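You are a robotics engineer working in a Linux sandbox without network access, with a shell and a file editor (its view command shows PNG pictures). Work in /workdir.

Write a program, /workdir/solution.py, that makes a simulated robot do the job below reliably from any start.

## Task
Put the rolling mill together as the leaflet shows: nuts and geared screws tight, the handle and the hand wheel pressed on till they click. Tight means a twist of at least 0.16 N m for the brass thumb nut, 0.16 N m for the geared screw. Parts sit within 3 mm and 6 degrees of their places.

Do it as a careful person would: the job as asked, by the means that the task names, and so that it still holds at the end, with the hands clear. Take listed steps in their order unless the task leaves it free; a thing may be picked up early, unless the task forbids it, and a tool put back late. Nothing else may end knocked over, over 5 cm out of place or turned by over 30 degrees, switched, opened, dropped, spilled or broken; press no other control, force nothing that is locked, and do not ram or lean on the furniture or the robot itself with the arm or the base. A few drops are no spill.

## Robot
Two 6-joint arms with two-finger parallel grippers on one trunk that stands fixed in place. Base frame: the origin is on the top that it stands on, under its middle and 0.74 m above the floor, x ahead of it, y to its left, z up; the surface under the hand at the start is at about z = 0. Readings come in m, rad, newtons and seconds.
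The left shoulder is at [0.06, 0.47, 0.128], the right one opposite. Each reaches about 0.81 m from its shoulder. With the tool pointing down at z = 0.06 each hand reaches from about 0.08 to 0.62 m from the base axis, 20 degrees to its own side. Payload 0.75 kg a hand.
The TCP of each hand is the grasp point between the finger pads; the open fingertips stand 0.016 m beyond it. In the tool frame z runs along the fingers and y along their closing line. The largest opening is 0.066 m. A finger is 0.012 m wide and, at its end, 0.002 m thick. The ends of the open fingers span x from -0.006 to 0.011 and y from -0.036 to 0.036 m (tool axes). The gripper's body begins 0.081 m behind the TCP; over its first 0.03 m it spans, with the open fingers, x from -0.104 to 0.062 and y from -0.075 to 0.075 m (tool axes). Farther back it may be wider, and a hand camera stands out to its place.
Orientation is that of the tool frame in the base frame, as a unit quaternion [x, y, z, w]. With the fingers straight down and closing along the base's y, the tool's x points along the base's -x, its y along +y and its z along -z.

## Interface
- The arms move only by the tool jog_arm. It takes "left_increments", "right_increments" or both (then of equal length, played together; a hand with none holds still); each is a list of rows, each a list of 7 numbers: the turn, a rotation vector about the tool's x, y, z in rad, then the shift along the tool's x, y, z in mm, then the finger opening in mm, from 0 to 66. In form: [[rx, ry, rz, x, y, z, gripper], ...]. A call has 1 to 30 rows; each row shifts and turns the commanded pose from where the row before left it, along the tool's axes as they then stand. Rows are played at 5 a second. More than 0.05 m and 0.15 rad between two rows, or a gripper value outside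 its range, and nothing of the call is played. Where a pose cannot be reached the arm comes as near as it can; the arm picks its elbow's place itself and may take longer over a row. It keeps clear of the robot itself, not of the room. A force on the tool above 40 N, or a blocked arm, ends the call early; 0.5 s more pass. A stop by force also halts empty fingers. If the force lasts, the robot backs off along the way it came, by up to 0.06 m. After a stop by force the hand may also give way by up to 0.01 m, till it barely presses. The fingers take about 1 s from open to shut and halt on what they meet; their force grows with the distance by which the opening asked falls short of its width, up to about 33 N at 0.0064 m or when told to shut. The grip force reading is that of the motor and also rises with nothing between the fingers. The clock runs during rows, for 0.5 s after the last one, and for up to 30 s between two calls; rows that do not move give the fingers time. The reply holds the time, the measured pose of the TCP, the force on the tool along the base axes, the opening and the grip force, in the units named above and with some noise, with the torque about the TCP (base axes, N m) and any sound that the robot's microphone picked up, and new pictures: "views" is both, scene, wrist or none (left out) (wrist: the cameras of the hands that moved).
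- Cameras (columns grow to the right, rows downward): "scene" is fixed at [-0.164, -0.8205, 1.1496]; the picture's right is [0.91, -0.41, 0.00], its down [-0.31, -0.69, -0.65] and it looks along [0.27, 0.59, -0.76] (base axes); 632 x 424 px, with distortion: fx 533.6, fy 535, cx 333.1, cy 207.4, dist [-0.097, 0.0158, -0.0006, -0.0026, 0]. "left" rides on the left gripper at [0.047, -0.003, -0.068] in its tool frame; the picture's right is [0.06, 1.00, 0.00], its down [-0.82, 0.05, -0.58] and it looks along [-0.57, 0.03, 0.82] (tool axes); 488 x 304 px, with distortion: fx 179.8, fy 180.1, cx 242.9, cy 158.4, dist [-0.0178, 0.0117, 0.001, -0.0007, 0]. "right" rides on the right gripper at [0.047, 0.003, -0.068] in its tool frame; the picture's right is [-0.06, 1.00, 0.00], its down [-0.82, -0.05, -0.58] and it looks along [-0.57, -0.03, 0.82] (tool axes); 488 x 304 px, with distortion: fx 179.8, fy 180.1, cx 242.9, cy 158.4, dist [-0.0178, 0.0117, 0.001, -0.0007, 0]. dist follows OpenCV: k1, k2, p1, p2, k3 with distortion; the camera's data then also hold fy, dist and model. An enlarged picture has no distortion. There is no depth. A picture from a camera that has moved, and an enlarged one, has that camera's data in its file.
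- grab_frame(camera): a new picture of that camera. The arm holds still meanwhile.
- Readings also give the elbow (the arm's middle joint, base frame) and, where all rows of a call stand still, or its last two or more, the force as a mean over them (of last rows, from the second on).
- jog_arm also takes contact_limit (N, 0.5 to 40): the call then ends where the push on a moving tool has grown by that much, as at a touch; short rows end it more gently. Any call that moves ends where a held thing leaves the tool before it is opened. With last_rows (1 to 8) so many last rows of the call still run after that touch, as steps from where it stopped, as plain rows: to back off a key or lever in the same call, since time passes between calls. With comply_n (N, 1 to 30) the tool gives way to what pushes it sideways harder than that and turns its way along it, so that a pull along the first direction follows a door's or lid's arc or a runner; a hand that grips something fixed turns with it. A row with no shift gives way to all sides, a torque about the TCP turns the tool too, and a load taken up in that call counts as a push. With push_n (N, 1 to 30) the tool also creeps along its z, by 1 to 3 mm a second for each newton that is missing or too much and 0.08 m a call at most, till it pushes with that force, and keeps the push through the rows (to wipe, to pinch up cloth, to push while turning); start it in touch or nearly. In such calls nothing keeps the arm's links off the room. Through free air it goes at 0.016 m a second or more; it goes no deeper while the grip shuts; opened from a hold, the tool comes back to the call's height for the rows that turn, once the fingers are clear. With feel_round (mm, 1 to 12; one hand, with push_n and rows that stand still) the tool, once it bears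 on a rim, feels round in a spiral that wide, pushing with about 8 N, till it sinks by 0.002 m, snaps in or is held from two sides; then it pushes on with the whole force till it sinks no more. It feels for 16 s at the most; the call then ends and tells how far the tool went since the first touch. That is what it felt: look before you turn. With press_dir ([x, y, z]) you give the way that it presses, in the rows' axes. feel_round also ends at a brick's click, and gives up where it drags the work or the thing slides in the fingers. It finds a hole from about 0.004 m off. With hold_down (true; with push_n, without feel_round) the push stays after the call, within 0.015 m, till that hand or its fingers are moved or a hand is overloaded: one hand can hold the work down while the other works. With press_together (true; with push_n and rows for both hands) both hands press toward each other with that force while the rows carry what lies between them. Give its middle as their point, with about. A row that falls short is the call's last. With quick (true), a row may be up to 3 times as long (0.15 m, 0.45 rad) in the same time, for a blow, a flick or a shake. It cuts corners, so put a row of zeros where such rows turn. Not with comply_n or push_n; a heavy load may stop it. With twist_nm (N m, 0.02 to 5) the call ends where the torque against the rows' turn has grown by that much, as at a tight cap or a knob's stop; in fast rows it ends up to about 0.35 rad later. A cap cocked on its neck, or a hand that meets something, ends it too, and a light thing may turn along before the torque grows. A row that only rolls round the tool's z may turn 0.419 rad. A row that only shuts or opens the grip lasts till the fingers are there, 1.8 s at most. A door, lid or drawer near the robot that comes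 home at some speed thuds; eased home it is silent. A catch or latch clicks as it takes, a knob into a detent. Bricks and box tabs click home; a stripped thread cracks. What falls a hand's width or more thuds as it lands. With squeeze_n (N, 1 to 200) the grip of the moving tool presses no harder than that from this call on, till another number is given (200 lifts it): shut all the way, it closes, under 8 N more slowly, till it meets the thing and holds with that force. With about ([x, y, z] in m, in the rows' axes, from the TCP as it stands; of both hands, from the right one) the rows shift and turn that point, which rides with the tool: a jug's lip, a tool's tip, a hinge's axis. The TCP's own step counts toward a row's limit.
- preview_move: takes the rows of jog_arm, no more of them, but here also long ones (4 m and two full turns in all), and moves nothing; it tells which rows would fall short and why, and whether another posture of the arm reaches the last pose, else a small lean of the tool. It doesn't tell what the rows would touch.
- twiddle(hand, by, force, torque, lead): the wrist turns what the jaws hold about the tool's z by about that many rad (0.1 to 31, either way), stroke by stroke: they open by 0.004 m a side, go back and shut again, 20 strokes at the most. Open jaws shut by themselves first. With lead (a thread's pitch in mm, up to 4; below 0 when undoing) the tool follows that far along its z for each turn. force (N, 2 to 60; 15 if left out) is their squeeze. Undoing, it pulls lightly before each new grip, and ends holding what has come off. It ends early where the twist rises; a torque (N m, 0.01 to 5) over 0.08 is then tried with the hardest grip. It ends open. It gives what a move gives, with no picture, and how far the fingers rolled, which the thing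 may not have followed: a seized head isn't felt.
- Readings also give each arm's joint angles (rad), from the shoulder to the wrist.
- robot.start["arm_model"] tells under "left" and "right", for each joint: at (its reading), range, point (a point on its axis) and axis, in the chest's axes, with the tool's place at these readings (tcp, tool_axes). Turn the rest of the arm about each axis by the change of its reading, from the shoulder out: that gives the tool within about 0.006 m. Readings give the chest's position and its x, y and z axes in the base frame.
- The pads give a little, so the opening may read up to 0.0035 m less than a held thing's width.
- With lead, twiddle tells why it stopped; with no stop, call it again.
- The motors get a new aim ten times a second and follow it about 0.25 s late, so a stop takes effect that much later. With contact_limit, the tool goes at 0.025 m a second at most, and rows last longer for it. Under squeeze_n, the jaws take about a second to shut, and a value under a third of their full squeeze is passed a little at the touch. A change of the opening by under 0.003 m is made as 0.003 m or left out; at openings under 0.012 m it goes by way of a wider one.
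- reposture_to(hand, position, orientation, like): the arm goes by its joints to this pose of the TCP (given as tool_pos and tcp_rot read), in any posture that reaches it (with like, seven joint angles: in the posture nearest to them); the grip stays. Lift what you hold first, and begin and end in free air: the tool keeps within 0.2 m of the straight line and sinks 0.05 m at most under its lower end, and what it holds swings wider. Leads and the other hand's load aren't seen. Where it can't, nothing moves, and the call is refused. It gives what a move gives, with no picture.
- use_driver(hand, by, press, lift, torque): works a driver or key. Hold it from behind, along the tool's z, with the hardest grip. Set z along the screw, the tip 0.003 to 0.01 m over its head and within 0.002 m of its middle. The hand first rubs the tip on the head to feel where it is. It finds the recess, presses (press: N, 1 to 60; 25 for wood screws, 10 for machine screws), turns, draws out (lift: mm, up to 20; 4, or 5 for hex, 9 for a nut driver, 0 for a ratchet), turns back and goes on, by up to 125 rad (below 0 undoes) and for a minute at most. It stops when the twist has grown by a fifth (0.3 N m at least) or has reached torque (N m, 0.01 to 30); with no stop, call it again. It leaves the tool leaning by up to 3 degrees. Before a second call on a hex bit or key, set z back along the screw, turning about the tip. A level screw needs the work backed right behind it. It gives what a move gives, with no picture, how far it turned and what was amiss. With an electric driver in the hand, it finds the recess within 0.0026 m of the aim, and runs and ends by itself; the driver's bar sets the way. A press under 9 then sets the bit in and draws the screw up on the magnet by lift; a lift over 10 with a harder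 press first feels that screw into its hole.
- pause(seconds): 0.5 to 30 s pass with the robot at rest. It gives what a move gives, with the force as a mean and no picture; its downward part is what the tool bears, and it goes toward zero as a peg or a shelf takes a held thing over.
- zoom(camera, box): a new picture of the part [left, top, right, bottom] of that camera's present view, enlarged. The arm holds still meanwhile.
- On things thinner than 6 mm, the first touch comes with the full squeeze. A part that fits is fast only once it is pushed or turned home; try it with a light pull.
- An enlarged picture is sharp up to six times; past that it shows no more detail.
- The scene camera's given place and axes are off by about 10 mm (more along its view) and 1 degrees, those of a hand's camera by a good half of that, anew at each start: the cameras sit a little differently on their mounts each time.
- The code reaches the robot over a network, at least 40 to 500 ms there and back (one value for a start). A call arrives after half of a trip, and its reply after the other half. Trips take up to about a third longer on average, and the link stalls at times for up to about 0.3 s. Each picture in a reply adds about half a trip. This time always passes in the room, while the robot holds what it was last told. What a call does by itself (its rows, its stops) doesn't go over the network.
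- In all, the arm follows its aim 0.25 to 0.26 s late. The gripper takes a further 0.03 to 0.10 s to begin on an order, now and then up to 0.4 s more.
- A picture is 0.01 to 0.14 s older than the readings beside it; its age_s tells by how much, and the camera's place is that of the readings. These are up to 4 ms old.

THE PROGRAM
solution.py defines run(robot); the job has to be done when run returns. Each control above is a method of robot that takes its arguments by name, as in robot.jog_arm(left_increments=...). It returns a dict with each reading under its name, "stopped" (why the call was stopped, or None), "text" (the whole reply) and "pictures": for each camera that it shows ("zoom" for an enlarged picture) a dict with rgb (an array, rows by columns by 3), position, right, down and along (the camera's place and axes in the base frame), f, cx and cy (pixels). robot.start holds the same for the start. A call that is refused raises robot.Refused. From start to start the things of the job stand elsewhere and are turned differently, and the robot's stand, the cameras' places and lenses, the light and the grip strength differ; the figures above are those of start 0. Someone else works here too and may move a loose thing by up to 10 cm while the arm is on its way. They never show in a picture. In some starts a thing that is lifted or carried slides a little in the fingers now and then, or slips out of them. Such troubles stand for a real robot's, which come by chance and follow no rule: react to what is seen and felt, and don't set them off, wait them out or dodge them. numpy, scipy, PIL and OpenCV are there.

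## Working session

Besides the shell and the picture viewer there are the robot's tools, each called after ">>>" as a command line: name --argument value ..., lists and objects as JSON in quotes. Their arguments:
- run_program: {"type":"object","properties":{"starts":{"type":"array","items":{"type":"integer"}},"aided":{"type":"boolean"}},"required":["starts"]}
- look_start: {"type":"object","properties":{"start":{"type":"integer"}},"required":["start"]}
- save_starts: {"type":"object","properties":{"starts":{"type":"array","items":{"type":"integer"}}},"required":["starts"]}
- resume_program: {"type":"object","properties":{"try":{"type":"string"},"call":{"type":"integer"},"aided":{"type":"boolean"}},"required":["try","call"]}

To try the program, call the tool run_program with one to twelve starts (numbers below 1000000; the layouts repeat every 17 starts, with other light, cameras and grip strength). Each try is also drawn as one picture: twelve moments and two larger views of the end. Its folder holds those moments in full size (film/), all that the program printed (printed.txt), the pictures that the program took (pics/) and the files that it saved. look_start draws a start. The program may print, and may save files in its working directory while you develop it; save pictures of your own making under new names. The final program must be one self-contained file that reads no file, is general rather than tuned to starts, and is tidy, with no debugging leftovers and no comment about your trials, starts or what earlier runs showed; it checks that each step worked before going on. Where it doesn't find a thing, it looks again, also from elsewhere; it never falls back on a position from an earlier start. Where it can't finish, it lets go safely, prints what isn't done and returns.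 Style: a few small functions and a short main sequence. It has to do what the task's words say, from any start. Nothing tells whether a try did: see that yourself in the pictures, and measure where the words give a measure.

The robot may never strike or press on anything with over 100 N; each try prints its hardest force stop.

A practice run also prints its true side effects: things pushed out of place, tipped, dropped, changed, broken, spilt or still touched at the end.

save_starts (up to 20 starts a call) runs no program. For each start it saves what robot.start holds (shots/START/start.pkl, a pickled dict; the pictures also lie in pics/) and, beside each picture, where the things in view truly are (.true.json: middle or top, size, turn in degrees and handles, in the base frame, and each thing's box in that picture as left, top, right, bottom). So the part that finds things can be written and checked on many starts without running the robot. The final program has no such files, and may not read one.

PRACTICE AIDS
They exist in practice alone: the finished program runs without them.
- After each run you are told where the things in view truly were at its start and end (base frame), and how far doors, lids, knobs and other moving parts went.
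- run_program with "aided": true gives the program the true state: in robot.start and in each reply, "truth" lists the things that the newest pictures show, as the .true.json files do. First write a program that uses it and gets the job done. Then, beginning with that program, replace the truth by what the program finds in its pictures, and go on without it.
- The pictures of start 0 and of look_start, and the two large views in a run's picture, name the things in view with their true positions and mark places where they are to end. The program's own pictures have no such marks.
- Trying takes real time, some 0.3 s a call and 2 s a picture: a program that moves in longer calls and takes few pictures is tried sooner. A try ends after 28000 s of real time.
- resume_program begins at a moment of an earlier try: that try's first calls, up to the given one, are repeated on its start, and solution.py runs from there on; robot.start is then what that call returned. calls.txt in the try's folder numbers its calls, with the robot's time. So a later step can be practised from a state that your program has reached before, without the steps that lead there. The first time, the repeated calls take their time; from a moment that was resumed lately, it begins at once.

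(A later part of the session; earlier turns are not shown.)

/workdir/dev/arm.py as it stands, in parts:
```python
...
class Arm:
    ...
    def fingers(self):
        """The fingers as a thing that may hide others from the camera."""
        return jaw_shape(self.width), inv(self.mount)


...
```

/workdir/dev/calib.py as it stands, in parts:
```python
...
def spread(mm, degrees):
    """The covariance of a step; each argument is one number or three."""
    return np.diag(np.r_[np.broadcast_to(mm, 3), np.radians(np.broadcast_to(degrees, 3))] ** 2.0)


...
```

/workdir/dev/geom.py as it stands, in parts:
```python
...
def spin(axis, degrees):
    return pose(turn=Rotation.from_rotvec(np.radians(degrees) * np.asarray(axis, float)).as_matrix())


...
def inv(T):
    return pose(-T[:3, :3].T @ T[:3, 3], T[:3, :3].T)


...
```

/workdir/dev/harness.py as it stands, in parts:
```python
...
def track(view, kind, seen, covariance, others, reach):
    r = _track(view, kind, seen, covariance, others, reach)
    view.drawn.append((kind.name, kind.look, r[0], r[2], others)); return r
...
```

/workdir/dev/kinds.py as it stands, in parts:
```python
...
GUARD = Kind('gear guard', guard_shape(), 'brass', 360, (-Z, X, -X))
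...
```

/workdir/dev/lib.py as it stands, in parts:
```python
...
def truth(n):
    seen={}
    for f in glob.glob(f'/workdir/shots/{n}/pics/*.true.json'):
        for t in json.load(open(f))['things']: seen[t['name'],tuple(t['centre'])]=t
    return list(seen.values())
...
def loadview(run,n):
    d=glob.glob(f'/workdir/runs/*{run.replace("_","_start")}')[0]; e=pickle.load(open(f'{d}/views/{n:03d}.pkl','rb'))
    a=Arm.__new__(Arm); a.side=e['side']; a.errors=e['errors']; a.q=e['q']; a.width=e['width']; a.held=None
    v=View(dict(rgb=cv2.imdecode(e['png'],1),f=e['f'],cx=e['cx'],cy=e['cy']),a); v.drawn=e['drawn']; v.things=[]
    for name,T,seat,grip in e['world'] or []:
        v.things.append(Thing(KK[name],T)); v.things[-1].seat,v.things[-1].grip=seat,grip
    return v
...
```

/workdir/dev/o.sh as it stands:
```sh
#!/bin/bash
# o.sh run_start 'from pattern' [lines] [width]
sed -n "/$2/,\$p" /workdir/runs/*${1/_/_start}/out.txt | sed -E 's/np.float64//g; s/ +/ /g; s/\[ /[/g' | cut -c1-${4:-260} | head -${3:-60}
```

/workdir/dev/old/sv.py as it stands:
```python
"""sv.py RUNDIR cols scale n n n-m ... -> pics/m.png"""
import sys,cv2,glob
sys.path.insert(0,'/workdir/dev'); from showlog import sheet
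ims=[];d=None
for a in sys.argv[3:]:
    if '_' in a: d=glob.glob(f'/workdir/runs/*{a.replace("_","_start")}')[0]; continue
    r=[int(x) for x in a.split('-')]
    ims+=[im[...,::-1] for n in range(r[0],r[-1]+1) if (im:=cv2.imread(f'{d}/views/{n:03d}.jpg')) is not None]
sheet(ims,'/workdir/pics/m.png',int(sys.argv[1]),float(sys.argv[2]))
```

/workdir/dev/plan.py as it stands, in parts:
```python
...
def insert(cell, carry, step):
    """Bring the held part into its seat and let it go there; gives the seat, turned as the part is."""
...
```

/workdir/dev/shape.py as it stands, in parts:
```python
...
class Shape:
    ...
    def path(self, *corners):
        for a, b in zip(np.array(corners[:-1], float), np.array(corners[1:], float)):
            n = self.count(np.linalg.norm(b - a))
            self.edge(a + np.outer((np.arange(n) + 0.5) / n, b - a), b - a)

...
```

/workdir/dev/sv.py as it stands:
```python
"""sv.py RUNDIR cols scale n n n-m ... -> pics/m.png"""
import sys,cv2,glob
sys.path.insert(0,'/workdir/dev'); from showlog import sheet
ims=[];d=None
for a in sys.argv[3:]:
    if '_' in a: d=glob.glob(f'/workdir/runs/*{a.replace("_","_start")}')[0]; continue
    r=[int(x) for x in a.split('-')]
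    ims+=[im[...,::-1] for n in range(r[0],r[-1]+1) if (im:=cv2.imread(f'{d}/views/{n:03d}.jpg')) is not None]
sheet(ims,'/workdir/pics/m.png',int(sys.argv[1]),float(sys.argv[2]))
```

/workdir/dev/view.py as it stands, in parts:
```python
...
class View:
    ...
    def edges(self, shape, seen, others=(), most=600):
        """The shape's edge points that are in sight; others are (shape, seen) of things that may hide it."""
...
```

```bash
cd /workdir/dev; python sv.py 3 0.6 022_2 121-129; grep -n "def guard_shape" -A14 parts.py; grep -n "GUARD" kinds.py
```

```text
50:def guard_shape():
51-    s = Shape(2.0)
52-    s.box((-9.5, -7), (-22, 22), (0, 97))
53-    s.box((-7, 9.5), (-19.5, 19.5), (94.5, 97))
54-    for a in (-1, 1):
55-        s.box((-7, 9.5), (a * 19.5, a * 22), (0, 97))
56-        s.box((-9.5, 9.5), (a * 22, a * 40), (0, 2))
57-    s.drop_seams()
58-    for a in (-1, 1):
59-        s.ring(np.array([0, a * 31.2, 2]), 3.8)
60-    return s
61-
62-
63-def table_shape():
64-    s = Shape()
50:GUARD = Kind('gear guard', guard_shape(), 'brass', 360, (-Z, X, -X))
61:PARTS = (SHORT, PLAIN, TALL, GROOVED, BLACK, TABLE, GUARD, BRIDGE, WASHER, NUT, SCREW, GEAR, HANDLE, WHEEL)
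```

View /workdir/pics/m.png

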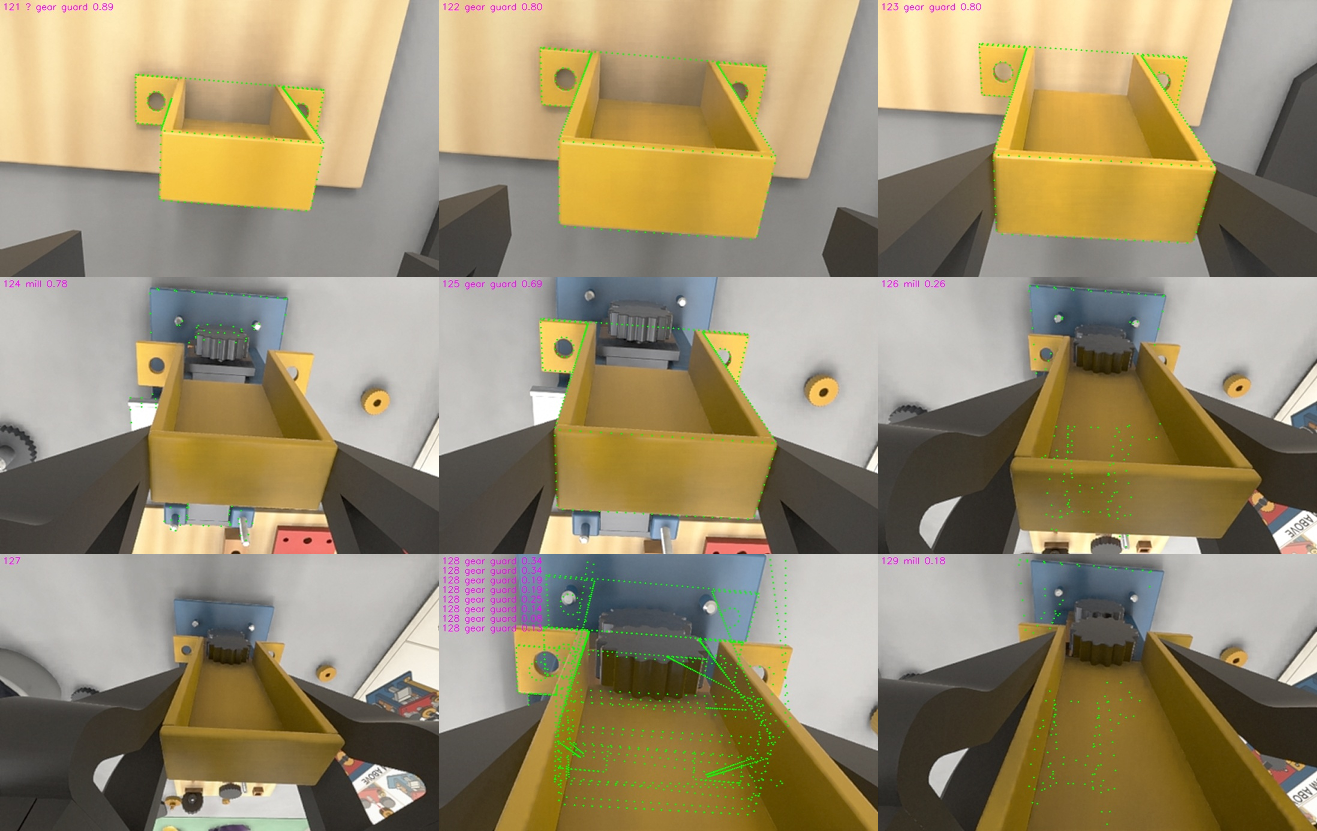

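```bash
cd /workdir/dev; cat sight.py kinds.py view.py
```

```text
# ---------------------------------------------------------------- close looks

def refine(view, kind, start, prior, covariance, others, reaches):
    """Fit a part. Its edges are chamfered, so its size in the picture tells its distance only roughly."""
    middle, radius = kind.look.ball
    ray = np.r_[(middle - inv(prior)[:3, 3]) * 0.3 / radius, 0, 0, 0]
    covariance = covariance + np.outer(ray, ray)
    got, info, share = view.fit(kind.look, start, covariance, others, reaches, prior)
    return got @ nudge(-ray * (ray @ np.linalg.solve(covariance, step_of(inv(prior) @ got)))), info, share


def track(view, kind, seen, covariance, others, reach):
    """Fit a thing that should show at about `seen`, give or take `reach` mm: (pose, information, share of edges met)."""
    pixels = view.f * reach / np.linalg.norm(apply(seen, kind.look.ball[0]))
    poses = [seen @ spin(Z, phase) for phase in kind.phases]
    starts = poses + [start for _, start in match(view, kind.look, poses, min(pixels, 120), others)[:2]]
    got, info, share = max((refine(view, kind, start, unspun(kind, start, seen, True), covariance, others, (10, 6, 4, 2.5))
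                            for start in starts), key=lambda fit: fit[2])
    return unspun(kind, got, seen), info, share


def unspun(kind, T, like, back=False):
    """A round thing's pose T, turned about its axis to match another pose; with `back`, that one turned to match T."""
    R = inv(T) @ like
    turn = 0 if kind.turn else np.degrees(np.arctan2(R[1, 0] - R[0, 1], R[0, 0] + R[1, 1]))
    return like @ spin(Z, -turn) if back else T @ spin(Z, turn)


def recognise(view, kinds, believed, hiding, boards, reach=22.0):
    """The best account of what lies where a thing is believed to be, over these kinds and all their rests."""
    camera, others, middle = view.camera, view.blockers(hiding), believed.middle
    seen, _, share = track(view, believed.kind, inv(camera) @ believed.pose, lying(believed.kind, believed.pose, (4, 4, 0.8), 3), others, 10)
    things = [appraised(view, believed.kind, seen, share, others, 1.1)] * bool(view.has_colour(believed.kind, seen, others))
    for kind in kinds:
        for usual, rest in zip([1, 0, 0, 0], kind.rests):
            ways = [settled(kind, shift(*middle[:2]) @ spin(Z, heading) @ rest, boards)[0][0] for heading in kind.headings(rest, 12)]
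            pixels = view.f * reach / np.linalg.norm(middle - camera[:3, 3])
            for _, seen in match(view, kind.rough, [inv(camera) @ T for T in ways], pixels, others)[:3 if usual else 2]:
                wanted, ray = apply(ways[0], kind.shape.ball[0]), apply(camera @ seen, kind.shape.ball[0]) - camera[:3, 3]
                T = shift(*camera[:3, 3] + ray * (wanted[2] - camera[2, 3]) / ray[2] - wanted) @ nearest(ways, camera @ seen)
                for T, covariance in settled(kind, T, boards):
                    if view.has_colour(kind, inv(camera) @ T, others):
                        seen, _, share = refine(view, kind, *[inv(camera) @ T] * 2, covariance + lying(kind, T, (1, 1, 0.5), (1, 1, 4)), others, (14, 9, 6, 4, 2.5))
                        things.append(appraised(view, kind, seen, share, others, 1 if usual else 0.85))
    return max(things, key=lambda thing: thing.evidence, default=None)


def nearest(poses, T):
    return min(poses, key=lambda each: angle_between(each, T))


def appraised(view, kind, seen, share, others, favour):
    thing = Thing(kind, view.camera @ seen)
    thing.share, thing.evidence = share, favour * (share - 0.3) * (len(view.edges(kind.look, seen, others, 5000)[0]) * kind.look.pitch) ** 0.35
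    return thing


# ---------------------------------------------------------------- the kinds of things

class Kind:
    """`turn` is the turn about z, in degrees, that leaves it looking the same (0: any), `downs` are the directions
    in which it may rest on a top, the usual one first, and `rough` is its look from afar."""

    def __init__(self, name, shape, colour, turn, downs=(-Z,), count=1, look=None, flips=False):
        self.name, self.shape, self.colour, self.turn, self.count = name, shape, colour, turn, count
        self.look, self.rough, self.flips = look or shape, shape, flips
        self.phases = np.arange(-1, 2) * 120 / look.teeth if look else (0,)
        self.rests = [self.grounded(down) for down in downs]

    def grounded(self, down):
        """The pose in which the thing stands on z = 0 with this direction down and its middle over the origin."""
        T = pose(turn=Rotation.align_vectors([-Z], [down])[0].as_matrix())
        return shift(*-apply(T, self.shape.ball[0])[:2], -apply(T, self.shape.points)[:, 2].min()) @ T

    def leanings(self):
        """Rests about 15 degrees apart, in all directions that look different."""
        return [self.grounded(spin(Z, turn)[:3, :3] @ spin(Y, tilt)[:3, :3] @ -Z) for tilt in range(0, 91 if self.flips else 181, 15)
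                for turn in np.linspace(0, self.turn, max(1, round(self.turn / 17 * np.sin(np.radians(tilt)))), endpoint=False)]

    def headings(self, rest, step):
        """The turns about the vertical that look different in this rest."""
        upright, level = abs(rest[2, 2]) > 0.999, abs(rest[2, 2]) < 0.01
        return np.arange(0, (self.turn or step) if upright else 180 if level and self.flips else 360, step)


class Thing:
    def __init__(self, kind, where):
        self.kind, self.pose, self.seat, self.grip = kind, where, None, None
        self.share, self.evidence, self.sure = 0.0, -np.inf, False

    @property
    def middle(self):
        return apply(self.pose, self.kind.shape.ball[0])


FRAME = Kind('frame', frame_shape(), 'blue', 360)
ROBOT = Kind('robot', robot_shape(), 'black', 360)
WALL = Kind('wall', wall_shape(), None, 360)
UNSEEN = Kind('unseen', unseen_shape(), None, 360)
LEAFLET = Kind('leaflet', leaflet_shape(), None, 360)
SHORT = Kind('short bearing', block_shape(22, False, True), 'brass', 180, (-Z, X, Y, Z), 2)
TALL = Kind('tall bearing', block_shape(35, True, True), 'brass', 180, (-Z, X, Y), 2, flips=True)
BLACK = Kind('pressure block', block_shape(18, True, False), 'black', 180, (-Z, X, Y, Z), 2)
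PLAIN = Kind('plain roller', roller_shape((7, 32, 70), (4.9, 70, 88.5)), 'steel', 0, (X,))
GROOVED = Kind('grooved roller', roller_shape((7, 32, 64)), 'steel', 0, (X,))
TABLE = Kind('feed table', table_shape(), 'steel', 180, (-Z, (0, 0.97, -0.25), (0.95, 0, -0.32), Z))
GUARD = Kind('gear guard', guard_shape(), 'brass', 360, (-Z, X, -X))
BRIDGE = Kind('bridge', bridge_shape(), 'red', 180)
WASHER = Kind('washer', round_shape((8.8, 0, 2), hole=3.9), 'steel', 0, count=2, flips=True)
NUT = Kind('thumb nut', round_shape((8, 0, 3), (10.8, 3, 14), hole=3.1), 'brass', 0, (-Z, X, Z), 2)
SCREW = Kind('geared screw', round_shape((4.9, 0, 20), (7.9, 20, 40.5), (23.4, 40.5, 52)), 'black', 0, (-Z, (0.91, 0, -0.42), Z), 2,
             round_shape((4.9, 0.8, 20), (7.9, 20, 40.8), cog=(24, 22.2, 24.5, 40.8, 51.8)))
GEAR = Kind('brass gear', round_shape((23.4, 0, 12), (8.9, 12, 20), (4, 20, 30)), 'brass', 0, (-Z, (0.7, 0, 0.72)),
            look=round_shape((8.85, 11.8, 20), (3.95, 20, 29), cog=(24, 22.2, 24.5, 0.8, 11.8)))
HANDLE = Kind('handle', handle_shape(), 'black', 180, (Y, -Z, Z))
WHEEL = Kind('hand wheel', round_shape((9.5, 0, 10.3), (28, 10.3, 21.6), hole=5.3), 'black', 0, (X, Z, (0.48, 0, -0.88)),
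             look=round_shape((9.5, 0, 10.3), hole=5.3, cog=(18, 27.3, 28.7, 10.3, 21.6)))
PARTS = (SHORT, PLAIN, TALL, GROOVED, BLACK, TABLE, GUARD, BRIDGE, WASHER, NUT, SCREW, GEAR, HANDLE, WHEEL)


def twins(kind):
    """The kinds that look like this one from afar."""
    return (SHORT, TALL) if kind in (SHORT, TALL) else (kind,)


ROLLER_BOARD = Kind('roller board', board_shape(*[((x + a * 7, x + a * 14.2), (y - 5.7, y + 5.7), 32) for x in (39, 101)
                                                  for y in (-48, 48) for a in (-1, 1)]), None, 360)
PARTS_BOARD = Kind('parts board', board_shape(
    ((-124.8, -49.8), (11.6, 19), 16.8), ((-88.5, -81.5), (-38.2, -31.2), 17), ((-14, 14), (-15, 110.4), 30.6),
    ((76, 101), (-100.7, -75.5), 23), ((-111.5, -61.3), (-107.7, -102.3), 16.5), ((-111.5, -61.3), (-90, -84.6), 16.5)), None, 360)

# where the boards' holders may carry a part
HOLDERS = [(ROLLER_BOARD, PLAIN, shift(39, 0, 32) @ spin(X, 90)), (ROLLER_BOARD, GROOVED, shift(101, 0, 32) @ spin(X, 90)),
           (PARTS_BOARD, WASHER, shift(-108.4, 15.3, 16.8)), (PARTS_BOARD, WASHER, shift(-66.2, 15.3, 16.8)),
           (PARTS_BOARD, SCREW, shift(0, 7.2, 11.5)), (PARTS_BOARD, SCREW, shift(0, 88.4, 11.5)),
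           (PARTS_BOARD, HANDLE, shift(-85, -34.7, 9)), *[(PARTS_BOARD, TABLE, shift(88.5, -88, 9) @ spin(Z, turn)) for turn in (0, 90)],
           (PARTS_BOARD, WHEEL, shift(-86.4, -80.2, 37.3) @ spin(X, 90))]
for board in (ROLLER_BOARD, PARTS_BOARD):
    board.look = board.rough = Shape().add(board.shape, np.eye(4))
    for holder, part, place in HOLDERS:
        if holder is board and part in (PLAIN, GROOVED, WASHER, WHEEL):
            board.rough.add(part.rough, place)


# ---------------------------------------------------------------- pictures, and shapes fitted to them

class View:
    """A picture without distortion. Poses called `seen` lead from a thing's axes to the camera's."""

    def __init__(self, picture, arm=None):
        rgb, self.f = picture['rgb'], float(picture['f'])
        self.centre = np.array([picture['cx'], picture['cy']], float)
        if arm:
            self.arm, self.q, self.width = arm, arm.q, arm.width
        self.rgb, self.size = rgb, np.array(rgb.shape[1::-1])
        self.tone = cv2.GaussianBlur(np.sqrt(rgb.astype(np.float32) + 6) * 16, (0, 0), 0.7)
        self.maps = {}

    @staticmethod
    def any():
        """A blank picture of a hand's camera, to tell what it would show."""
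        view = View(dict(rgb=np.zeros((1, 1, 3)), f=180, cx=243, cy=158))
        view.size = np.array([488, 304])
        return view

    def grain(self):
        """How much the tone rises from pixel to pixel where the picture shows nothing."""
        return np.median(np.linalg.norm(self.tone[2::3, ::3] - self.tone[:-2:3, ::3], axis=2)) / 2

    def project(self, points):
        return self.centre + self.f * points[..., :2] / np.maximum(points[..., 2:], 1.0)

    @property
    def camera(self):
        return forward(self.q + self.arm.errors[:6], self.arm.side)[0] @ self.arm.mount

    def blockers(self, things):
        """The fingers and these things, as (shape, seen)."""
        back = inv(self.camera)
        return [(jaw_shape(self.width), inv(self.arm.mount))] + [(thing.kind.shape, back @ thing.pose) for thing in things]

    def shows(self, points, margin=3):
        pixels = self.project(points)
        return (points[..., 2] > 10) & (pixels > margin).all(-1) & (pixels < self.size - 1 - margin).all(-1)

    def edges(self, shape, seen, others=(), most=600):
        """The shape's edge points that are in sight; others are (shape, seen) of things that may hide it."""
        eye = inv(seen)[:3, 3]
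        points, tangents = shape.outline(eye)
        keep = np.flatnonzero(self.shows(apply(seen, points)))
        keep = keep[np.linspace(0, len(keep) - 1, min(len(keep), 2 * most)).astype(int)]
        keep = keep[np.abs((unit(points[keep] - eye) * tangents[keep]).sum(1)) < 0.985]
        for other, where in [(shape, seen), *others]:
            if len(keep) and other.solids:
                nearer = points[keep] + unit(eye - points[keep]) * (0 if other is shape else 3.5)
                keep = keep[~other.hides(apply(inv(where) @ seen, nearer), inv(where)[:3, 3])]
        return points[keep], tangents[keep]

    def trace(self, points, tangents, seen):
        """Pixels of edge points, and the normals of the edges in the picture."""
        pixels = self.project(apply(seen, points))
        along = unit(self.project(apply(seen, points + 0.1 * tangents)) - pixels)
        return pixels, along[:, ::-1] * [-1, 1]

    def has_colour(self, kind, seen, others=()):
        """Whether the outline of a thing is filled with the colour of its kind, set against what lies round it."""
        shape, pixels = kind.shape, self.project(apply(seen, kind.shape.skin))
        if kind.colour is None or not self.shows(apply(seen, shape.ball[0]), -20):
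            return kind.colour is None
        pixels = pixels.min(0) + np.ptp(pixels, axis=0) * (np.indices((21, 21)).reshape(2, -1).T - 3) / 14
        rays = unit(np.c_[(pixels - self.centre) / self.f, np.ones(len(pixels))])
        shown, inside = self.shows(2000 * rays), shape.hides(apply(inv(seen), 2000 * rays), inv(seen)[:3, 3])
        for other, where in others:
            before = rays * (np.linalg.norm(apply(seen, shape.ball[0])) - shape.ball[1] / 2)
            shown &= ~other.hides(apply(inv(where), before), inv(where)[:3, 3])
        if min((shown & inside).sum(), (shown & ~inside).sum()) < 15:
            return False
        (r, g, b), around = (np.log(self.rgb[tuple(pixels[shown & where].astype(int).T[::-1])] + 10.0).T for where in (inside, ~inside))
        (cool, warm), red = np.percentile(r - b, (25, 60)), np.median(r - g)
        warmer, lighter = warm - np.median(around[0] - around[2]), np.median(g) - np.median(around[1])
        return {'brass': red < 0.65 and (warm > 0.55 and warmer > 0.2 or np.median(r) > 5.5), 'red': red > 0.55, 'blue': warm < -0.1,
                'black': cool < 0.42 and lighter < -0.1, 'steel': cool < 0.3 and lighter > -0.6}[kind.colour]

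    def edge_maps(self, scale, floor=2.0):
        """For each of eight directions, how clearly an edge runs that way near each pixel of a smaller copy."""
        if scale not in self.maps:
            small = cv2.resize(self.tone, None, fx=1 / scale, fy=1 / scale, interpolation=cv2.INTER_AREA)
            gx, gy = cv2.Sobel(small, -1, 1, 0) / 8, cv2.Sobel(small, -1, 0, 1) / 8
            xx, yy, xy = (gx * gx).sum(2), (gy * gy).sum(2), (gx * gy).sum(2)
            power, way = xx + yy, np.arctan2(2 * xy, xx - yy) / 2
            clear = power / (power + 0.5 * cv2.blur(power, (7, 7)) + 4 * np.median(power) + floor)
            maps = [(clear * np.cos(way - k * np.pi / 8) ** 12).astype(np.float32) for k in range(8)]
            self.maps[scale] = np.array([cv2.GaussianBlur(cv2.dilate(m, np.ones((2, 2))), (0, 0), 0.8) for m in maps])
        return self.maps[scale]

    def slide(self, points, tangents, seen, reach, scale):
        """Slide the edges over the picture by up to `reach` pixels: the best score and the pose that gives it."""
        maps, r = self.edge_maps(scale), int(np.ceil(reach / scale))
        if (scale, r) not in self.maps:
            self.maps[scale, r] = np.pad(maps, ((0, 0), (r, r), (r, r)), constant_values=0.15)
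        pixels, normals = self.trace(points, tangents, seen)
        ways = np.round(np.arctan2(normals[:, 1], normals[:, 0]) * 8 / np.pi).astype(int) % 8
        cells = np.clip(np.round((pixels + 0.5) / scale).astype(int), 0, np.array(maps.shape[:0:-1]) - 1)
        windows = np.lib.stride_tricks.sliding_window_view(self.maps[scale, r], (2 * r + 1, 2 * r + 1), (1, 2))
        score = windows[ways, cells[:, 1], cells[:, 0]].mean(0)
        row, column = np.unravel_index(score.argmax(), score.shape)
        middle = apply(seen, points.mean(0))
        moved = middle + np.array([column - r, row - r, 0]) * scale * middle[2] / self.f
        return score.max(), nudge(np.r_[0, 0, 0, np.cross(unit(middle), unit(moved))]) @ seen

    def crossings(self, pixels, normals, reach):
        """Along each normal: the places of the colour steps within reach, and their strengths."""
        s = np.arange(-reach - 2, reach + 3, dtype=np.float32)
        along = normals[:, ::-1] * [1, -1]
        profile = 0
        for t in (-1.5, 0, 1.5):
            grid = ((pixels + t * along)[:, None] + s[:, None] * normals[:, None]).astype(np.float32)
            profile = profile + cv2.remap(self.tone, grid[..., 0], grid[..., 1], cv2.INTER_LINEAR, borderMode=cv2.BORDER_REPLICATE) / 3
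        rise = np.linalg.norm(profile[:, 2:] - profile[:, :-2], axis=2) / 2
        a, b, c = rise[:, :-2], rise[:, 1:-1], rise[:, 2:]
        floor = 1.0 + 2.0 * min(np.median(rise), 2.5 * self.grain)
        strength = np.where((b > a) & (b >= c), b * b / (b * b + floor ** 2 + 0.1 * b.max(1, keepdims=True) ** 2), 0)
        return s[2:-2] + np.clip(0.5 * (a - c) / np.minimum(a - 2 * b + c, -1e-6), -0.5, 0.5), strength

    def fit(self, shape, seen, spread, others=(), reaches=(8, 4, 2.5), prior=None):
        """Pull the shape's edges onto the picture's. `spread` is the covariance of the prior, as a step in the
        shape's axes. Gives the pose, the information that the picture adds and the share of edges that were met."""
        prior, stiff = seen if prior is None else prior, np.linalg.inv(spread)
        for reach in reaches:
            points, tangents = self.edges(shape, seen, others)
            if len(points) < 12:
                return seen, np.zeros((6, 6)), 0.0
            pixels, normals = self.trace(points, tangents, seen)
            places, strength = self.crossings(pixels, normals, int(np.ceil(reach)) + 1)
            for width in np.geomspace(reach * 0.6, max(reach * 0.25, 0.7), 4):
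                inside = apply(seen, points)
                gaps = places - ((self.project(inside) - pixels) * normals).sum(1, keepdims=True)
                votes = strength / (1 + (gaps / width) ** 2) ** 2
                pick = np.arange(len(points)), votes.argmax(1)
                slope = np.c_[normals, -(normals * inside[:, :2]).sum(1) / inside[:, 2]] * self.f / inside[:, 2:] @ seen[:3, :3]
                J = np.c_[slope, np.cross(points, slope)]
                weights = votes[pick] * min(1, 40 / len(points)) / max(0.7, 0.15 * self.f / inside[:, 2].mean()) ** 2
                info = J.T * weights @ J
                seen = seen @ nudge(np.linalg.solve(info + stiff, J.T * weights @ gaps[pick] - stiff @ step_of(inv(prior) @ seen)))
        return seen, info, float(np.mean((strength * (np.abs(gaps) < max(1.2, 0.3 * self.f / inside[:, 2].mean()))).max(1) > 0.35))
```

```bash
cd /workdir/dev; cat > t17.py <<'EOF'
from lib import *
import re
for d in sorted(glob.glob('/workdir/runs/0[12]*_start*')):
    if not os.path.exists(d+'/out.txt'): continue
    txt=open(d+'/out.txt').read()
    for m in re.finditer(r'v(\d+)\]   identify gear guard \(',txt):
        k=int(m.group(1)); run=os.path.basename(d).replace('_start','_'); out=[]
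        for kk in (k,k+1,k+2):
            try: v=loadview(run,kk)
            except Exception: continue
            if not v.drawn: continue
            seen=v.drawn[-1][1]; o=[v.arm.fingers()]
            r=[track(v,GUARD,seen@spin(Z,a),spread(1.5,1.5),o,3) for a in (0,180)]
            out.append([(round(x[2],2),len(v.edges(GUARD.look,x[0],o,5000)[0])) for x in r])
        print(run,k,'camera on', 'open' if inv(seen)[0,3]>0 else 'closed',out)
EOF
python t17.py
```

```text
018_0 8 camera on closed [[(0.83, 267), (0.63, 436)], [(0.74, 267), (0.62, 450)], [(0.64, 269), (0.54, 465)]]
018_9 1 camera on closed [[(0.81, 252), (0.69, 392)], [(0.76, 263), (0.68, 440)], [(0.84, 263), (0.66, 451)]]
022_0 158 camera on closed [[(0.84, 267), (0.64, 439)], [(0.77, 267), (0.62, 453)], [(0.72, 268), (0.59, 463)]]
022_1 125 camera on closed [[(0.87, 225), (0.68, 318)], [(0.82, 251), (0.68, 407)], [(0.86, 253), (0.63, 437)]]
022_13 139 camera on closed [[(0.82, 257), (0.72, 385)], [(0.77, 262), (0.66, 436)], [(0.81, 263), (0.66, 445)]]
022_14 121 camera on closed [[(0.8, 265), (0.7, 435)], [(0.71, 264), (0.65, 443)], [(0.8, 265), (0.66, 457)]]
022_2 121 camera on closed [[(0.89, 236), (0.86, 362)], [(0.79, 261), (0.78, 435)], [(0.81, 261), (0.87, 449)]]
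022_7 121 camera on closed [[(0.84, 265), (0.65, 431)], [(0.74, 266), (0.64, 446)], [(0.82, 266), (0.62, 456)]]
```

```bash
cd /workdir/dev; ./o.sh 022_13 'STEP 18' 75 170 | grep -v guesses; python - <<'EOF'
import sys; sys.path.insert(0,'/workdir/dev')
from lib import *
for n in range(17):
    for t in truth(n):
        if 'handle' in t['name']: print(n,t['centre'],t.get('size'),t.get('turn'))
EOF
grep -n "def handle_shape" -A12 parts.py
```

```text
[874 1882s v218] STEP 18
[874 1882s v218] PLAN handle [168. -222. 10.] right 7.2 w 17 tilt 15 75 drop 2.5 direct
[876 1893s v219] identify handle ('handle', 0.93, array([-1.13, 3.07, -0.07]), 89)
[880 1900s v220] at part 0.89 [-0.9 -0.3 0.7 0.1 -0.3 -0. ] [0.8 1.3 -1.1]
[881 1901s v220] gripped 16.8 of 17 force 32.6
[883 1904s v221] in hand True 0.73 16.8 [0.1 -1.3 2.2 -0. -1.3 0.3]
[888 1916s v223] look (True, True) mill 0.71 [-2.7 -0.6 1.3 -0.2 0. -0.1] load 0.78 [-0. -0.1 0. 0. 0.2 -0.3] [1.34 0.03 19.54]
[889 1919s v223] near [0.61 0.31 13.33] 0.36
[890 1922s v223] sink [-0.25 0.08 5.76] to 4 [-1.1 -1. 4.6]
[891 1923s v223] sink [-0.34 0.18 5.67] to 1.0 [-1.1 -0.8 5.8]
[892 1940s v223] > jog_arm the right tool went since the first touch: [-0.0007, 0.0004, -0.0004]
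[892 1940s v223] felt [-0.73 -0.36 5.4 ] [2.6 7.4 8. ]
[894 1945s v223] drawn out [-1.96 -7.33 18.13] [-0.5 -4.4 -0.7]
[897 1946s v225] look (True, True) mill 0.78 [0.3 1.6 0.6 0.3 0.1 0. ] load 0.73 [-0. -0.1 0. 0.2 0.2 -0.4] [-2.07 -2.37 24.81]
[898 1949s v225] near [0.24 -0.46 24.68] 0.39
[899 1952s v225] near [-0.04 0.99 14.39] 0.49
[900 1954s v225] sink [0.07 1.29 11.6 ] to 4 [-1.5 1. 9.9]
[901 1968s v225] > jog_arm the right tool went since the first touch: [-0.0006, 0.0011, -0.006] stopped in row 2 (right hand): it sank and bears again, or is held from tw
[901 1968s v225] felt [-1.22 0.35 5.33] [-0.4 0.9 0.8]
[902 1970s v225] sink [-1.16 0.09 5.25] to 1.0 [-1. -6.2 4.5]
[903 1987s v225] > jog_arm the right tool went since the first touch: [-0.0003, 0.0018, 0.0002]
[903 1987s v225] felt [-1.5 -0.72 5.41] [0.5 -12.9 5.6]
[905 1991s v225] drawn out [-11.28 -20.78 18.58] [-0.1 0.7 -3.2]
[908 1993s v227] look (True, True) mill 0.7 [-0.6 -0.5 -0.5 -0. 0. 0.1] load 0.75 [-0. -0.1 0.1 0.4 0.3 -0.4] [0.51 1.5 22.28]
[909 1997s v227] near [0.23 1.6 15.22] 0.17
[910 1999s v227] sink [-0.77 0.48 11.19] to 4 [-0.8 -0.8 3.8]
[911 2003s v227] > jog_arm the right tool went since the first touch: [-0.0003, 0.0002, -0.0052] stopped in row 2 (right hand): it sank and bears again, or is held from t
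[911 2003s v227] felt [-1.05 0.41 5.95] [0.2 -1.7 0.9]
[912 2004s v227] sink [-1.02 0.43 5.81] to 1.0 [-1.5 0.2 8.7]
[913 2021s v227] > jog_arm the right tool went since the first touch: [-0.0003, -0.0002, -0.0001]
[913 2021s v227] felt [-0.78 0.16 5.71] [2.4 6.1 6.2]
[915 2026s v227] drawn out [-2.27 -6.19 18.93] [0. -4. -0.2]
[919 2029s v229] look (True, True) mill 0.71 [-0. 0. 0.2 -0.1 0.1 -0.1] load 0.72 [-0. -0. 0. 0.2 0.1 -0.2] [1.06 -0.1 23.47]
[920 2033s v229] near [0.3 0.42 11.85] 0.25
[921 2035s v229] sink [-1.01 0.13 5.71] to 4 [-1.5 0.3 5.3]
[922 2036s v229] sink [-1.11 0.19 5.69] to 1.0 [-1. 2.2 6. ]
[923 2053s v229] > jog_arm the right tool went since the first touch: [-0.0007, 0.0001, -0.0001]
[923 2053s v229] felt [-1.19 -0.33 5.73] [3. 3.4 6.7]
[925 2058s v229] drawn out [-3.79 -9.59 21.78] [0.5 -4.7 -1.2]
[925 2058s v229] MISHAP the handle does not go in [288. 42. 201.]
[931 2080s v230] set down [-0.4 0.4 -0.7 0.5 -0.1 0.1] [0.3 -1.7 9.3]
[940 2105s v232] search 0 [('handle', [109.0, -184.0, 13.0], (0.92), 180)]
[940 2105s v232] PLAN handle [109. -184. 13.] right 5.7 w 17 tilt 45 45 drop 0.0 [158.96 36.38 8.5 ]
[942 2114s v233] identify handle ('handle', 0.84, array([3.2 , 2.94, 0.92]), 176)
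[945 2120s v234] at part 0.74 [0. -0.2 0.3 0. -0. 0.1] [-1.7 -0.2 3.5]
[946 2122s v234] gripped 16.8 of 17 force 32.1
[948 2125s v235] in hand True 0.85 16.8 [-0.1 1.5 -0.1 1.5 -0. 0.3]
[954 2143s v236] set down [-2. -2.5 -0.3 0.2 -0. 0.6] [-0.6 1.7 9.3]
[956 2148s v236] PLAN handle [170. 30. 8.] left 9.9 w 11.8 tilt 8 90 drop 2.5 direct
[960 2164s v237] identify handle ('handle', 0.97, array([0.1 , -0.73, 0.27]), 91)
[965 2172s v238] at part 0.95 [-0.6 -0.3 1. 0.1 -0. 0.3] [-0.4 -0.3 -2.7]
[966 2174s v238] gripped 10.8 of 11.8 force 31.9
[968 2177s v239] in hand True 0.94 10.8 [-1.3 -0.6 0.3 -0.4 0.9 1.9]
[973 2188s v241] look (True, True) mill 0.63 [2.3 -1.1 -0.8 -0.3 0.1 0. ] load 0.92 [-0.2 0.2 -0.1 0. -0.4 -0.6] [-2.59 -0.13 21.87]
[974 2191s v241] near [-0.19 0.57 21.55] 0.29
[975 2193s v241] near [-0.21 -0.02 12.61] 0.24
[976 2195s v241] sink [0.22 0.1 11.69] to 4 [-1.2 4.1 9.3]
[977 2203s v241] > jog_arm the left tool went since the first touch: [-0.004, 0.0031, -0.0073] stopped in row 2 (left hand): it sank and bears again, or is held from two 
[977 2203s v241] felt [-1.19 -4.1 3.04] [-0.3 0.6 1.7]
[982 2212s v243] inspect 0.89 [-0.45 -0.75 -0.96] 6.8
[985 2216s v245] wide look 0.71
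[986 2216s v246] inspect 0.81 [-0.48 -0.59 -0.34] 4.0
[989 2225s v247] over left True 0.86 [0.1 0.1 1. 0.1 -0.2 0.2]
[992 2232s v247] > jog_arm 
[992 2232s v247] pressed 12 [308.1 33.15 214.26] [1.1 -2.6 12.5] False
[993 2234s v247] > jog_arm 
[993 2234s v247] pressed 16 [308.25 33.14 214.33] [0.5 -2.3 16.5] False
[994 2237s v247] > jog_arm heard: snap
[994 2237s v247] pressed 20 [308.27 33.7 213.35] [-0.5 -1.8 23. ] True
[998 2243s v249] wide look 0.59
[999 2243s v250] inspect 0.81 [-0.34 -0.37 1.94] 3.8
[999 2243s v250] checkpoint 18
106:def handle_shape():
107-    s = round_shape((8.5, 0, 25.5))
108-    s.ring(np.zeros(3), 4.2)
109-    for a in (-1, 1):
110-        s.rod(5.9, (a * 6, a * 35.8), 0, at=(0, 0, 19))
111-    return s
112-
113-
114-def board_shape(*boxes):
115-    s = Shape(3.0)
116-    s.box((-135, 135), (-135, 135), (0, BOARD))
117-    for x, y, top in boxes:
118-        s.box(x, y, (BOARD, top))
```

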